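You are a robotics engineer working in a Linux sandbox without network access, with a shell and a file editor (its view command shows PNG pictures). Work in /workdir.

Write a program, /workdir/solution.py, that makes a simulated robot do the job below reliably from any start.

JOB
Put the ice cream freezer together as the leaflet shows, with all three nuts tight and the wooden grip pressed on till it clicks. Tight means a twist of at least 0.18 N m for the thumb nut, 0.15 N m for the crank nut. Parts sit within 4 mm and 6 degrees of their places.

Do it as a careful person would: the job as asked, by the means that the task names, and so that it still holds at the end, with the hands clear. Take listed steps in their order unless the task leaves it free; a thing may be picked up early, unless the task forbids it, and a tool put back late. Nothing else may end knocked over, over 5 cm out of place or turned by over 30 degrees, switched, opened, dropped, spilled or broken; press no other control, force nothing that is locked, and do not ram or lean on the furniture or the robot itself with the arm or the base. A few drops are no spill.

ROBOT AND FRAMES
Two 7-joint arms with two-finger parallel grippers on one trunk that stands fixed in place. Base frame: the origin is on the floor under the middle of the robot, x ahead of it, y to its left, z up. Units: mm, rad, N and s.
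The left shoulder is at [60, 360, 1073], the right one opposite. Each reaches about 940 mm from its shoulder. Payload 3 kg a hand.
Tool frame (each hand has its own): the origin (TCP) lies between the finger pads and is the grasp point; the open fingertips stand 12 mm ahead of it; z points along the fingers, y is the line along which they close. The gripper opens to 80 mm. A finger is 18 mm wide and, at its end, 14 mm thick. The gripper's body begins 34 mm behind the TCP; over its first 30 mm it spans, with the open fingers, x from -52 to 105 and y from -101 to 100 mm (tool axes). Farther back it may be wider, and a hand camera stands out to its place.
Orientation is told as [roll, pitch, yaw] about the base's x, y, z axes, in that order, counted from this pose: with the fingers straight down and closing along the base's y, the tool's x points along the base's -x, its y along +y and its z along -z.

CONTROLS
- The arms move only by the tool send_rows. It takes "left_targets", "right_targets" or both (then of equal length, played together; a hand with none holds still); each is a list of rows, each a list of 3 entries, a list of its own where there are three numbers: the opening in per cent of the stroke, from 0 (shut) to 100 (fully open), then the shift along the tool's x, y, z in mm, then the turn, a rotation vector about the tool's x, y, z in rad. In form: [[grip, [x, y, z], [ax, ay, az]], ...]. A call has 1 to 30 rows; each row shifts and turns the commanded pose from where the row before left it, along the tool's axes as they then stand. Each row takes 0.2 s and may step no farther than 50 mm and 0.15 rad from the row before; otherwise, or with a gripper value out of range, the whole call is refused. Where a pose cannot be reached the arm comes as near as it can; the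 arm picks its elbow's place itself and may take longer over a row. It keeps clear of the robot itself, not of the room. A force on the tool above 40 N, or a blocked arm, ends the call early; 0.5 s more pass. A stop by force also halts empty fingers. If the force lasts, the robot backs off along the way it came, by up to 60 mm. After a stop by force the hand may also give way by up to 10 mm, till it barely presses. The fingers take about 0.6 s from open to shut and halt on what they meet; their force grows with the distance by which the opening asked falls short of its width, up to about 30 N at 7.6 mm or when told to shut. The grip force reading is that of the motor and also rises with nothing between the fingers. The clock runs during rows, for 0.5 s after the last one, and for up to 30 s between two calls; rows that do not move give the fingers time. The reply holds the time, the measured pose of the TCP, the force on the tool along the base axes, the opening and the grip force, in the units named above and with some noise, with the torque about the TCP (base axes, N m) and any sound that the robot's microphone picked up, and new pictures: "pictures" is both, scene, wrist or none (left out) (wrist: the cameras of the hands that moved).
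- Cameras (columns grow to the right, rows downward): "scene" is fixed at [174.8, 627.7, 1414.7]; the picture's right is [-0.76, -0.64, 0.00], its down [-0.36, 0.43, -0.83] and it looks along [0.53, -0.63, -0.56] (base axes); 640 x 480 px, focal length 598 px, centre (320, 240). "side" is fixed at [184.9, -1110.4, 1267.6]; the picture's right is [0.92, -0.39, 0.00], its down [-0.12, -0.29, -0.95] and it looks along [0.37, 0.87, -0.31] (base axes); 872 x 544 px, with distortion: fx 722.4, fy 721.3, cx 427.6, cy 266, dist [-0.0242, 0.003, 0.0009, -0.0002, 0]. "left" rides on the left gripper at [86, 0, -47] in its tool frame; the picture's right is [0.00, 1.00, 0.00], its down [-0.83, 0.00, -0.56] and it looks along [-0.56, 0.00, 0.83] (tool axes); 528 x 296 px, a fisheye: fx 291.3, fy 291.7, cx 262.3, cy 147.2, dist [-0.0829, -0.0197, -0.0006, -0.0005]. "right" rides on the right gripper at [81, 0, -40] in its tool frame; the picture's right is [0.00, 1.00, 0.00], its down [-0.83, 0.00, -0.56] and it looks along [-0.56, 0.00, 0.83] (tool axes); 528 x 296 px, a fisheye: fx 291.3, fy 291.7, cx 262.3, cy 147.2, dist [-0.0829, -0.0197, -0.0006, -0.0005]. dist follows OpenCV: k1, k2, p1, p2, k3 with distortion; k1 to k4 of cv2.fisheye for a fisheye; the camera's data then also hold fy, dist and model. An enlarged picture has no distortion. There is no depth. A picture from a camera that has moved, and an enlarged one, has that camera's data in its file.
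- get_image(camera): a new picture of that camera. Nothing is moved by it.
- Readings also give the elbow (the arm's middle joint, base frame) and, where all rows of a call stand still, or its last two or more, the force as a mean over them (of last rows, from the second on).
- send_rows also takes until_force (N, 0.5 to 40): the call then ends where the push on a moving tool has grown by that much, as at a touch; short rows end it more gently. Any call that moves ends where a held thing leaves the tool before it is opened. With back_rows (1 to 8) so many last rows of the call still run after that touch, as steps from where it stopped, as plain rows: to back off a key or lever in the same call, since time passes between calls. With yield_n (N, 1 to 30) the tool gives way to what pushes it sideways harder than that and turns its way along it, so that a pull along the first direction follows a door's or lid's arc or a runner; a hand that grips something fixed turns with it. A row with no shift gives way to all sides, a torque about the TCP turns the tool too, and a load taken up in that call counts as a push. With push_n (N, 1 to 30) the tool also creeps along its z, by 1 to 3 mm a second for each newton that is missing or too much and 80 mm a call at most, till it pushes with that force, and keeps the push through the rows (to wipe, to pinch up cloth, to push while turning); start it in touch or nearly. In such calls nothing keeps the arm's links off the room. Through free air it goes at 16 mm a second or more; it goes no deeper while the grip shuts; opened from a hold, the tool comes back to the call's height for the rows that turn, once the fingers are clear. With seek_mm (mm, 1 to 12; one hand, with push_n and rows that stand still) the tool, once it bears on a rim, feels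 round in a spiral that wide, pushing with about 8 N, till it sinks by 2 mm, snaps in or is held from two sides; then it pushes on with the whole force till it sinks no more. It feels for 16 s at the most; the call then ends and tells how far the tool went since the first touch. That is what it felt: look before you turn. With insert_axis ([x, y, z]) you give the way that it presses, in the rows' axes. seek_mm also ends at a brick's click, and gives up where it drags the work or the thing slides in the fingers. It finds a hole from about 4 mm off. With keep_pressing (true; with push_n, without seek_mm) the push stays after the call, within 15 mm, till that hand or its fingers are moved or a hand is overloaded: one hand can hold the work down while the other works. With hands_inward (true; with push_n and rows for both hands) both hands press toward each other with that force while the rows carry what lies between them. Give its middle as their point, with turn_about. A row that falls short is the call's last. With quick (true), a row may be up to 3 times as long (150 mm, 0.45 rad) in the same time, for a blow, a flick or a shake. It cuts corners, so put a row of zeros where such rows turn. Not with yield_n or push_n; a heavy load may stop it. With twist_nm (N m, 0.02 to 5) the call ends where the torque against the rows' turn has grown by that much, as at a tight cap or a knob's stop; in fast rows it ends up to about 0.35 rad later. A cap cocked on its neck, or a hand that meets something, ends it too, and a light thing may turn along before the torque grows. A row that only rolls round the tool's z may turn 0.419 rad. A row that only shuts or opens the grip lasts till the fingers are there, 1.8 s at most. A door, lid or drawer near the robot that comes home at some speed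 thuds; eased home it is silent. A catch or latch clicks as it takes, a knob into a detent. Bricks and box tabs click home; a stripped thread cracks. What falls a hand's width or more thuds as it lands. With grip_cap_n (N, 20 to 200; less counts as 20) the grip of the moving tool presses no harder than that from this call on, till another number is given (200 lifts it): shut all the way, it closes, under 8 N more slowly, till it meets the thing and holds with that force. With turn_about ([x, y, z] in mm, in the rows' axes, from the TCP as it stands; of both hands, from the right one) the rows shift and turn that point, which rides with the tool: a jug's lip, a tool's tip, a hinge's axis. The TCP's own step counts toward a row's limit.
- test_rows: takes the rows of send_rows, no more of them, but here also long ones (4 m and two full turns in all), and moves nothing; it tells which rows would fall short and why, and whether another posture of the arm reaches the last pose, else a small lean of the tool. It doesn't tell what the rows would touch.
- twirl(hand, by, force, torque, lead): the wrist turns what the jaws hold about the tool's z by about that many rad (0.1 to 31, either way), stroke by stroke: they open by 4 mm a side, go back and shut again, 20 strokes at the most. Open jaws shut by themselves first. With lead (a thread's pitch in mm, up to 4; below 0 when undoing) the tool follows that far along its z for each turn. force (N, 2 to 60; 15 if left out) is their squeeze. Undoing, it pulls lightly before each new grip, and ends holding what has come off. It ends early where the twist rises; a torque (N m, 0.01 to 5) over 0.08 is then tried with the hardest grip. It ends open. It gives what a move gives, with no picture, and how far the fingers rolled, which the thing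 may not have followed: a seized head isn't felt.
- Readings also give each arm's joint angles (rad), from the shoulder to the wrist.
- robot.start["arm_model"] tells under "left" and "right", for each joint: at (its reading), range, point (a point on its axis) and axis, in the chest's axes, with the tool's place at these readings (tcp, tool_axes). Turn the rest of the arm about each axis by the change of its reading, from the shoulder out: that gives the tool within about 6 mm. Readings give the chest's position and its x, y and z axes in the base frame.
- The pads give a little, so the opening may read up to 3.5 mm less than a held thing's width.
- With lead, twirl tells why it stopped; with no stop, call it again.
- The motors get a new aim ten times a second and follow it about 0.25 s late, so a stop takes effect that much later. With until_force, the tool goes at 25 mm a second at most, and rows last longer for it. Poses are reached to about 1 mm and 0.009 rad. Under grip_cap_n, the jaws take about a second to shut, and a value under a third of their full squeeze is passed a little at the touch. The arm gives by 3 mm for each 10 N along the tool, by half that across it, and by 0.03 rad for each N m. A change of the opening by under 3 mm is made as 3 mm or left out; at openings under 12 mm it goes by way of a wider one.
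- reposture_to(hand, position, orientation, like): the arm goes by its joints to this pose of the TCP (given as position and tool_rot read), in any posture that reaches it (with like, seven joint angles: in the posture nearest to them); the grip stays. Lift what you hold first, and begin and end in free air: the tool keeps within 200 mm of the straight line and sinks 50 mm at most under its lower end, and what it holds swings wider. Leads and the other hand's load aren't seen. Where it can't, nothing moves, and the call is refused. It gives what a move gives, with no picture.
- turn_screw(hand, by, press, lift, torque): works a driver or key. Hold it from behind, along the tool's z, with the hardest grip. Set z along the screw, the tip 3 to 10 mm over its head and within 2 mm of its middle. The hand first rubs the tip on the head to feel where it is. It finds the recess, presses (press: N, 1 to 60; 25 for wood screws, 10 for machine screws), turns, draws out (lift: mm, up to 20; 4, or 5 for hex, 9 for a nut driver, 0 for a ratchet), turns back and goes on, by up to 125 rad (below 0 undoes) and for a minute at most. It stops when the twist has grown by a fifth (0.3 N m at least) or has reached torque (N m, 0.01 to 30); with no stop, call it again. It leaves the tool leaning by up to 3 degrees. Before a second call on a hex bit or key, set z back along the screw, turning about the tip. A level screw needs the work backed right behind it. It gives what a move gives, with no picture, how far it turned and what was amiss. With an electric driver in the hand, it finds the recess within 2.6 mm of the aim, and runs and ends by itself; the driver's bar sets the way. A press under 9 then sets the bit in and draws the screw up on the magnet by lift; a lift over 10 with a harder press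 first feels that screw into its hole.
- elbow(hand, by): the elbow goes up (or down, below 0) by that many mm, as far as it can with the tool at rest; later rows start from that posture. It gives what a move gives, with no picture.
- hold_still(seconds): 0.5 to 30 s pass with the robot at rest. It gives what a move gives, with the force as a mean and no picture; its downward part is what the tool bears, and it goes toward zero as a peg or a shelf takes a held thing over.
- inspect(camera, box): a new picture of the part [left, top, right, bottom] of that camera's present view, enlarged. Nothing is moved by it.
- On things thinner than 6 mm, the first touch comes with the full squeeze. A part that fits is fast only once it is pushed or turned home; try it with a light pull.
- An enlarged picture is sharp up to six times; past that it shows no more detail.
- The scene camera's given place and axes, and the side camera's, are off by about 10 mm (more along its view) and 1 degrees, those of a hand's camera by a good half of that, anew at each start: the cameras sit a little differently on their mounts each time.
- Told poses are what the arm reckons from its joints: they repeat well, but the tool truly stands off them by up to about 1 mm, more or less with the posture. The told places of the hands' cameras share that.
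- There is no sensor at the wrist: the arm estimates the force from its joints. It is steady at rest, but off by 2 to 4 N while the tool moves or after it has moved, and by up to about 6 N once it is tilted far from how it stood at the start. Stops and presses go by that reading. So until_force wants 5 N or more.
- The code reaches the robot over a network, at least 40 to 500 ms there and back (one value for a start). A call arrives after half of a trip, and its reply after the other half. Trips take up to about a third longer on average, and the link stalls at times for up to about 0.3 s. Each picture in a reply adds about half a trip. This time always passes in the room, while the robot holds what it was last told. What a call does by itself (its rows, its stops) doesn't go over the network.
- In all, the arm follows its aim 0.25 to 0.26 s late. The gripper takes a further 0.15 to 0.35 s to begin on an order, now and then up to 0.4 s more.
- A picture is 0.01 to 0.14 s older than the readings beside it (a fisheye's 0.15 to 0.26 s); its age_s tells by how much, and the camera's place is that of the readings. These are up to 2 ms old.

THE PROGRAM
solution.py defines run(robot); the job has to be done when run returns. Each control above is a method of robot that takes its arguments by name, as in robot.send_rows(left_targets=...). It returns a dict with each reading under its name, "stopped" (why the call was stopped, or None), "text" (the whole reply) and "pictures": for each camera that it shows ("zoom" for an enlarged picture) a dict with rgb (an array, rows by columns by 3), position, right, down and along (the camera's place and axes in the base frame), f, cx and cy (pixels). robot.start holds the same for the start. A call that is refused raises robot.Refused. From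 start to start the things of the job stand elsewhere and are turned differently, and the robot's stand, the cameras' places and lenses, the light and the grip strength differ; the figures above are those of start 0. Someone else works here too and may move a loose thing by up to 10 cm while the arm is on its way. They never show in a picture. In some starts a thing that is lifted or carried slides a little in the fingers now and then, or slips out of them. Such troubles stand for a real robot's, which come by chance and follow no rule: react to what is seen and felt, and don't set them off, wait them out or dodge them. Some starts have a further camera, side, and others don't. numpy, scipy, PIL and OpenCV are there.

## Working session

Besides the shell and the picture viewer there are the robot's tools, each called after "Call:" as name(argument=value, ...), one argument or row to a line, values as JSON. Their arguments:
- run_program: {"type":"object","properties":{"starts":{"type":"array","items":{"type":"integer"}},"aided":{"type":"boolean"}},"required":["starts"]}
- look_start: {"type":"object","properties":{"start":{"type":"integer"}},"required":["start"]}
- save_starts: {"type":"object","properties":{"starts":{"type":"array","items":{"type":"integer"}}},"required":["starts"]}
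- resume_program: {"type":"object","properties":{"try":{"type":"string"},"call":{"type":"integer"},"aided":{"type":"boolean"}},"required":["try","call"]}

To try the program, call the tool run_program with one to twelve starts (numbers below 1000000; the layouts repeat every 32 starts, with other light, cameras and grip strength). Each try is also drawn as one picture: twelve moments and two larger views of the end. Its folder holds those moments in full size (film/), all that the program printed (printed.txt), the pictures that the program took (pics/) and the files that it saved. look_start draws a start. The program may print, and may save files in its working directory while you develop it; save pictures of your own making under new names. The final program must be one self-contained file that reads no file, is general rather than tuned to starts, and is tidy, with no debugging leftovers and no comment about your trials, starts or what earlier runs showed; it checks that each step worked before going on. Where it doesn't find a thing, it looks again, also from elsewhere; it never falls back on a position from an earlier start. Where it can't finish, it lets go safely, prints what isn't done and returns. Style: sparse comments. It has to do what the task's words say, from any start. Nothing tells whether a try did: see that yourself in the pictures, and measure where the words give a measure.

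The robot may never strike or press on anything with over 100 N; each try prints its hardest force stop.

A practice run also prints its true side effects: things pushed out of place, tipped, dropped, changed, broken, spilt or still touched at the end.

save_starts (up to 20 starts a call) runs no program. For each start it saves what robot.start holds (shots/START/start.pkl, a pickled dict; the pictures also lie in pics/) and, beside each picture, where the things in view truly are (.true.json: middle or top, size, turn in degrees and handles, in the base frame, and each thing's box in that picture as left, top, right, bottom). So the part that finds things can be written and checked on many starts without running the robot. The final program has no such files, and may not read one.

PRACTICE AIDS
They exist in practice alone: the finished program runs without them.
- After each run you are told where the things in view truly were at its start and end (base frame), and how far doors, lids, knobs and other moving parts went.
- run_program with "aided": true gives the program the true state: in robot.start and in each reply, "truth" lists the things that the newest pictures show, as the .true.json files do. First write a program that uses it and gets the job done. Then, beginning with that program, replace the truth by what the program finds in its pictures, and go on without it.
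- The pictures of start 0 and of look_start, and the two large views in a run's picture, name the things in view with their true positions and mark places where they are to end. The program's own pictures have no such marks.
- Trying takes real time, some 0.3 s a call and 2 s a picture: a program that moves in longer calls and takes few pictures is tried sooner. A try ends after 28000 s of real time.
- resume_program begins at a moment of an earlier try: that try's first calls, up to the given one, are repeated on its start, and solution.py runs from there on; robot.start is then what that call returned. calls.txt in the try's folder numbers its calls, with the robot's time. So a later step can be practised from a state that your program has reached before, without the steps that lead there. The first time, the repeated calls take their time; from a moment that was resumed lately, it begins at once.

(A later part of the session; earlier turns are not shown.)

Call:
run_program(
  starts=[182,184,185,186,187,189,190,191,192,194],
)

```text
start 182: the program ran to its end; ended at 1581 s after 680 calls; force stops 0; side effects: none; picture: runs/050_start182/film.png
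truly, at the start (base frame, mm): freezer tub middle [767.0, 28.0, 820.0], turned -78.0 degrees; cream can middle [818.0, 244.0, 799.0], turned -84.0 degrees; dasher middle [690.0, 229.0, 831.0], turned -75.0 degrees; can lid middle [634.0, 356.0, 754.0], turned -126.0 degrees; bridge middle [836.0, -232.0, 761.0], turned -114.0 degrees; crank arm middle [707.0, -227.0, 759.0], turned -54.0 degrees; thumb nut middle [578.0, -95.0, 748.0], turned 6.0 degrees; thumb nut middle [623.0, -232.0, 748.0], turned 22.0 degrees; crank nut middle [607.0, -323.0, 748.0], turned -17.0 degrees; wooden grip middle [741.0, -371.0, 762.0], turned 17.0 degrees
truly, at the end (base frame, mm): freezer tub middle [688.0, 28.0, 820.0], turned -63.0 degrees; cream can middle [689.0, 28.0, 819.0], turned -104.0 degrees; dasher middle [690.0, 29.0, 854.0], turned -42.0 degrees; can lid middle [689.0, 29.0, 884.0], turned -161.0 degrees; bridge middle [689.0, 28.0, 896.0], turned -63.0 degrees; crank arm middle [667.0, -5.0, 937.0], turned -124.0 degrees; thumb nut middle [735.0, -63.0, 890.0], turned -142.0 degrees; thumb nut middle [641.0, 119.0, 890.0], turned -13.0 degrees; crank nut middle [689.0, 28.0, 938.0], turned 121.0 degrees; wooden grip middle [644.0, -39.0, 952.0], turned 42.0 degrees

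start 184: the program ran to its end; ended at 1449 s after 698 calls; force stops 0; side effects: none; picture: runs/050_start184/film.png
truly, at the start (base frame, mm): freezer tub middle [745.0, 18.0, 820.0], turned -73.0 degrees; cream can middle [796.0, 239.0, 799.0], turned -70.0 degrees; dasher middle [652.0, 234.0, 831.0], turned -45.0 degrees; can lid middle [826.0, 367.0, 754.0], turned -110.0 degrees; bridge middle [919.0, -201.0, 761.0], turned -89.0 degrees; crank arm middle [804.0, -199.0, 759.0], turned -107.0 degrees; thumb nut middle [717.0, -169.0, 748.0], turned -20.0 degrees; thumb nut middle [729.0, -246.0, 748.0], turned -31.0 degrees; crank nut middle [637.0, -188.0, 748.0], turned -27.0 degrees; wooden grip middle [662.0, -288.0, 762.0], turned 20.0 degrees
truly, at the end (base frame, mm): freezer tub middle [673.0, 19.0, 820.0], turned -72.0 degrees; cream can middle [673.0, 19.0, 819.0], turned -82.0 degrees; dasher middle [675.0, 20.0, 854.0], turned -51.0 degrees; can lid middle [674.0, 20.0, 884.0], turned -136.0 degrees; bridge middle [673.0, 19.0, 896.0], turned -72.0 degrees; crank arm middle [647.0, -9.0, 937.0], turned -134.0 degrees; thumb nut middle [705.0, -78.0, 890.0], turned -26.0 degrees; thumb nut middle [642.0, 116.0, 890.0], turned 18.0 degrees; crank nut middle [674.0, 19.0, 938.0], turned 91.0 degrees; wooden grip middle [619.0, -38.0, 952.0], turned 52.0 degrees

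start 185: the program ran to its end; ended at 1544 s after 715 calls; force stops 0; side effects: none; picture: runs/050_start185/film.png
truly, at the start (base frame, mm): freezer tub middle [820.0, 35.0, 820.0], turned -93.0 degrees; cream can middle [833.0, 251.0, 799.0], turned -99.0 degrees; dasher middle [676.0, 216.0, 831.0], turned -105.0 degrees; can lid middle [814.0, 376.0, 754.0], turned -102.0 degrees; bridge middle [828.0, -236.0, 761.0], turned -98.0 degrees; crank arm middle [681.0, -242.0, 759.0], turned -89.0 degrees; thumb nut middle [683.0, -115.0, 748.0], turned -31.0 degrees; thumb nut middle [759.0, -190.0, 748.0], turned 16.0 degrees; crank nut middle [586.0, -279.0, 748.0], turned 20.0 degrees; wooden grip middle [734.0, -386.0, 762.0], turned -29.0 degrees
truly, at the end (base frame, mm): freezer tub middle [660.0, 30.0, 820.0], turned -76.0 degrees; cream can middle [660.0, 30.0, 819.0], turned -176.0 degrees; dasher middle [661.0, 30.0, 854.0], turned -144.0 degrees; can lid middle [661.0, 29.0, 884.0], turned -133.0 degrees; bridge middle [660.0, 29.0, 896.0], turned -76.0 degrees; crank arm middle [631.0, 3.0, 937.0], turned -138.0 degrees; thumb nut middle [636.0, 129.0, 890.0], turned -72.0 degrees; thumb nut middle [684.0, -69.0, 890.0], turned -23.0 degrees; crank nut middle [661.0, 29.0, 938.0], turned -138.0 degrees; wooden grip middle [601.0, -24.0, 952.0], turned -1.0 degrees
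While mounting the can: the can is not where it was expected.

start 186: the program ran to its end; ended at 1471 s after 724 calls; force stops 0; side effects: none; picture: runs/050_start186/film.png
truly, at the start (base frame, mm): freezer tub middle [784.0, 29.0, 820.0], turned -89.0 degrees; cream can middle [906.0, 235.0, 799.0], turned -88.0 degrees; dasher middle [734.0, 222.0, 831.0], turned -58.0 degrees; can lid middle [735.0, 356.0, 754.0], turned -116.0 degrees; bridge middle [882.0, -296.0, 761.0], turned -83.0 degrees; crank arm middle [727.0, -231.0, 759.0], turned -93.0 degrees; thumb nut middle [592.0, -58.0, 748.0], turned -15.0 degrees; thumb nut middle [632.0, -157.0, 748.0], turned 3.0 degrees; crank nut middle [631.0, -270.0, 748.0], turned -14.0 degrees; wooden grip middle [789.0, -268.0, 762.0], turned -3.0 degrees
truly, at the end (base frame, mm): freezer tub middle [680.0, 28.0, 820.0], turned -73.0 degrees; cream can middle [681.0, 28.0, 819.0], turned -25.0 degrees; dasher middle [681.0, 29.0, 854.0], turned -50.0 degrees; can lid middle [680.0, 28.0, 884.0], turned -142.0 degrees; bridge middle [680.0, 28.0, 896.0], turned -73.0 degrees; crank arm middle [654.0, 0.0, 937.0], turned -133.0 degrees; thumb nut middle [650.0, 126.0, 890.0], turned -24.0 degrees; thumb nut middle [710.0, -69.0, 890.0], turned -23.0 degrees; crank nut middle [680.0, 29.0, 938.0], turned 131.0 degrees; wooden grip middle [626.0, -30.0, 952.0], turned 29.0 degrees

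start 187: the program ran to its end; ended at 1634 s after 820 calls; force stops 0; side effects: none; picture: runs/050_start187/film.png
truly, at the start (base frame, mm): freezer tub middle [797.0, 35.0, 820.0], turned -89.0 degrees; cream can middle [831.0, 244.0, 799.0], turned -82.0 degrees; dasher middle [647.0, 115.0, 831.0], turned -82.0 degrees; can lid middle [846.0, 379.0, 754.0], turned -95.0 degrees; bridge middle [926.0, -240.0, 761.0], turned -92.0 degrees; crank arm middle [808.0, -165.0, 759.0], turned -88.0 degrees; thumb nut middle [700.0, -166.0, 748.0], turned 20.0 degrees; thumb nut middle [647.0, -104.0, 748.0], turned -37.0 degrees; crank nut middle [710.0, -220.0, 748.0], turned -4.0 degrees; wooden grip middle [626.0, -359.0, 762.0], turned 3.0 degrees
truly, at the end (base frame, mm): freezer tub middle [681.0, 17.0, 820.0], turned -72.0 degrees; cream can middle [681.0, 18.0, 819.0], turned -82.0 degrees; dasher middle [681.0, 16.0, 854.0], turned -138.0 degrees; can lid middle [682.0, 17.0, 884.0], turned -116.0 degrees; bridge middle [681.0, 17.0, 896.0], turned -72.0 degrees; crank arm middle [655.0, -13.0, 937.0], turned -132.0 degrees; thumb nut middle [711.0, -80.0, 890.0], turned 61.0 degrees; thumb nut middle [650.0, 114.0, 890.0], turned -105.0 degrees; crank nut middle [681.0, 16.0, 938.0], turned -177.0 degrees; wooden grip middle [628.0, -43.0, 952.0], turned 35.0 degrees
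While mounting the lid: the lid slipped out of the fingers.

start 189: the program ran to its end; ended at 1565 s after 706 calls; force stops 0; side effects: none; picture: runs/050_start189/film.png
truly, at the start (base frame, mm): freezer tub middle [831.0, 17.0, 820.0], turned -92.0 degrees; cream can middle [853.0, 279.0, 799.0], turned -89.0 degrees; dasher middle [633.0, 217.0, 831.0], turned -110.0 degrees; can lid middle [698.0, 358.0, 754.0], turned -106.0 degrees; bridge middle [844.0, -284.0, 761.0], turned -109.0 degrees; crank arm middle [704.0, -194.0, 759.0], turned -82.0 degrees; thumb nut middle [591.0, -41.0, 748.0], turned -3.0 degrees; thumb nut middle [610.0, -142.0, 748.0], turned -25.0 degrees; crank nut middle [609.0, -193.0, 748.0], turned -11.0 degrees; wooden grip middle [740.0, -361.0, 762.0], turned -7.0 degrees
truly, at the end (base frame, mm): freezer tub middle [693.0, 28.0, 820.0], turned -63.0 degrees; cream can middle [693.0, 29.0, 819.0], turned -61.0 degrees; dasher middle [692.0, 28.0, 854.0], turned -128.0 degrees; can lid middle [693.0, 29.0, 884.0], turned -140.0 degrees; bridge middle [693.0, 28.0, 896.0], turned -62.0 degrees; crank arm middle [672.0, -5.0, 937.0], turned -121.0 degrees; thumb nut middle [740.0, -62.0, 890.0], turned -52.0 degrees; thumb nut middle [646.0, 119.0, 890.0], turned -60.0 degrees; crank nut middle [692.0, 28.0, 938.0], turned 117.0 degrees; wooden grip middle [652.0, -41.0, 952.0], turned 37.0 degrees

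start 190: the program ran to its end; ended at 4725 s after 1886 calls; force stops 0; side effects: ic grip on the floor; picture: runs/050_start190/film.png
truly, at the start (base frame, mm): freezer tub middle [737.0, 16.0, 820.0], turned -100.0 degrees; cream can middle [883.0, 269.0, 799.0], turned -77.0 degrees; dasher middle [678.0, 270.0, 831.0], turned -84.0 degrees; can lid middle [806.0, 417.0, 754.0], turned -91.0 degrees; bridge middle [836.0, -304.0, 761.0], turned -76.0 degrees; crank arm middle [692.0, -200.0, 759.0], turned -85.0 degrees; thumb nut middle [611.0, -177.0, 748.0], turned 12.0 degrees; thumb nut middle [604.0, -124.0, 748.0], turned -9.0 degrees; crank nut middle [667.0, -326.0, 748.0], turned -21.0 degrees; wooden grip middle [753.0, -376.0, 762.0], turned -8.0 degrees
truly, at the end (base frame, mm): freezer tub middle [686.0, -198.0, 820.0], turned -83.0 degrees; cream can middle [685.0, -197.0, 819.0], turned -10.0 degrees; dasher middle [685.0, -197.0, 854.0], turned -150.0 degrees; can lid middle [685.0, -198.0, 884.0], turned -112.0 degrees; bridge middle [686.0, -198.0, 896.0], turned -83.0 degrees; crank arm middle [654.0, -220.0, 937.0], turned -144.0 degrees; thumb nut middle [673.0, -97.0, 890.0], turned -38.0 degrees; thumb nut middle [698.0, -299.0, 890.0], turned -37.0 degrees; crank nut middle [685.0, -197.0, 938.0], turned -144.0 degrees; wooden grip middle [504.0, -202.0, 22.0], turned 104.0 degrees
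While mounting the can: the can is not where it was expected.
While mounting the wooden grip: the wooden grip slipped out of the fingers.
While mounting the wooden grip: the wooden grip is nowhere to be seen.
While mounting the wooden grip: the wooden grip seems to be out of reach.
While mounting the wooden grip: the wooden grip is nowhere to be seen.
While mounting the wooden grip: the wooden grip seems to be out of reach.
While mounting the wooden grip: the wooden grip is nowhere to be seen.
While mounting the wooden grip: the wooden grip seems to be out of reach.
While mounting the wooden grip: the wooden grip is nowhere to be seen.
While mounting the wooden grip: the wooden grip is nowhere to be seen.
While mounting the wooden grip: the wooden grip seems to be out of reach.
While mounting the wooden grip: the wooden grip seems to be out of reach.
While mounting the wooden grip: the wooden grip seems to be out of reach.
Not done: mounting the wooden grip, pressing the wooden grip on, setting the crank as shown

start 191: the program ran to its end; ended at 1703 s after 725 calls; force stops 0; side effects: none; picture: runs/050_start191/film.png
truly, at the start (base frame, mm): freezer tub middle [766.0, 25.0, 820.0], turned -84.0 degrees; cream can middle [848.0, 234.0, 799.0], turned -86.0 degrees; dasher middle [677.0, 227.0, 831.0], turned -64.0 degrees; can lid middle [779.0, 349.0, 754.0], turned -84.0 degrees; bridge middle [823.0, -267.0, 761.0], turned -72.0 degrees; crank arm middle [714.0, -230.0, 759.0], turned -83.0 degrees; thumb nut middle [609.0, -73.0, 748.0], turned -30.0 degrees; thumb nut middle [601.0, -208.0, 748.0], turned 2.0 degrees; crank nut middle [601.0, -298.0, 748.0], turned 31.0 degrees; wooden grip middle [704.0, -323.0, 762.0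], turned 6.0 degrees
truly, at the end (base frame, mm): freezer tub middle [682.0, 29.0, 820.0], turned -67.0 degrees; cream can middle [683.0, 30.0, 819.0], turned -54.0 degrees; dasher middle [684.0, 30.0, 855.0], turned -42.0 degrees; can lid middle [683.0, 29.0, 884.0], turned -105.0 degrees; bridge middle [683.0, 28.0, 896.0], turned -67.0 degrees; crank arm middle [660.0, -4.0, 937.0], turned -125.0 degrees; thumb nut middle [642.0, 123.0, 890.0], turned 29.0 degrees; thumb nut middle [722.0, -65.0, 890.0], turned -10.0 degrees; crank nut middle [683.0, 28.0, 939.0], turned -125.0 degrees; wooden grip middle [637.0, -37.0, 951.0], turned 30.0 degrees
While drawing the tub within reach: the thumb nut is not where it was expected.

start 192: the program ran to its end; ended at 1422 s after 672 calls; force stops 0; side effects: none; picture: runs/050_start192/film.png
truly, at the start (base frame, mm): freezer tub middle [783.0, 31.0, 820.0], turned -91.0 degrees; cream can middle [790.0, 232.0, 799.0], turned -93.0 degrees; dasher middle [628.0, 168.0, 831.0], turned -90.0 degrees; can lid middle [793.0, 349.0, 754.0], turned -67.0 degrees; bridge middle [799.0, -265.0, 761.0], turned -90.0 degrees; crank arm middle [748.0, -231.0, 759.0], turned -89.0 degrees; thumb nut middle [616.0, -165.0, 748.0], turned 25.0 degrees; thumb nut middle [580.0, -217.0, 748.0], turned -18.0 degrees; crank nut middle [610.0, -341.0, 748.0], turned 4.0 degrees; wooden grip middle [682.0, -305.0, 762.0], turned -26.0 degrees
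truly, at the end (base frame, mm): freezer tub middle [692.0, -3.0, 820.0], turned -74.0 degrees; cream can middle [692.0, -3.0, 819.0], turned -108.0 degrees; dasher middle [693.0, -2.0, 854.0], turned -50.0 degrees; can lid middle [692.0, -3.0, 884.0], turned -91.0 degrees; bridge middle [692.0, -3.0, 896.0], turned -74.0 degrees; crank arm middle [665.0, -31.0, 937.0], turned -133.0 degrees; thumb nut middle [663.0, 95.0, 890.0], turned 16.0 degrees; thumb nut middle [720.0, -101.0, 890.0], turned -74.0 degrees; crank nut middle [692.0, -3.0, 938.0], turned -178.0 degrees; wooden grip middle [637.0, -61.0, 952.0], turned 4.0 degrees

start 194: the program ran to its end; ended at 1736 s after 699 calls; force stops 0; side effects: none; picture: runs/050_start194/film.png
truly, at the start (base frame, mm): freezer tub middle [768.0, 4.0, 820.0], turned -84.0 degrees; cream can middle [807.0, 243.0, 799.0], turned -95.0 degrees; dasher middle [641.0, 251.0, 831.0], turned -97.0 degrees; can lid middle [727.0, 412.0, 754.0], turned -69.0 degrees; bridge middle [850.0, -297.0, 761.0], turned -108.0 degrees; crank arm middle [690.0, -200.0, 759.0], turned -76.0 degrees; thumb nut middle [619.0, -65.0, 748.0], turned -11.0 degrees; thumb nut middle [616.0, -121.0, 748.0], turned -29.0 degrees; crank nut middle [629.0, -194.0, 748.0], turned 3.0 degrees; wooden grip middle [615.0, -296.0, 762.0], turned 6.0 degrees
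truly, at the end (base frame, mm): freezer tub middle [671.0, 46.0, 820.0], turned -68.0 degrees; cream can middle [671.0, 47.0, 819.0], turned -102.0 degrees; dasher middle [672.0, 47.0, 854.0], turned -135.0 degrees; can lid middle [672.0, 47.0, 884.0], turned -90.0 degrees; bridge middle [671.0, 46.0, 896.0], turned -67.0 degrees; crank arm middle [648.0, 15.0, 937.0], turned -127.0 degrees; thumb nut middle [710.0, -48.0, 890.0], turned 24.0 degrees; thumb nut middle [632.0, 140.0, 890.0], turned -66.0 degrees; crank nut middle [671.0, 46.0, 938.0], turned 152.0 degrees; wooden grip middle [623.0, -18.0, 952.0], turned 42.0 degrees
```

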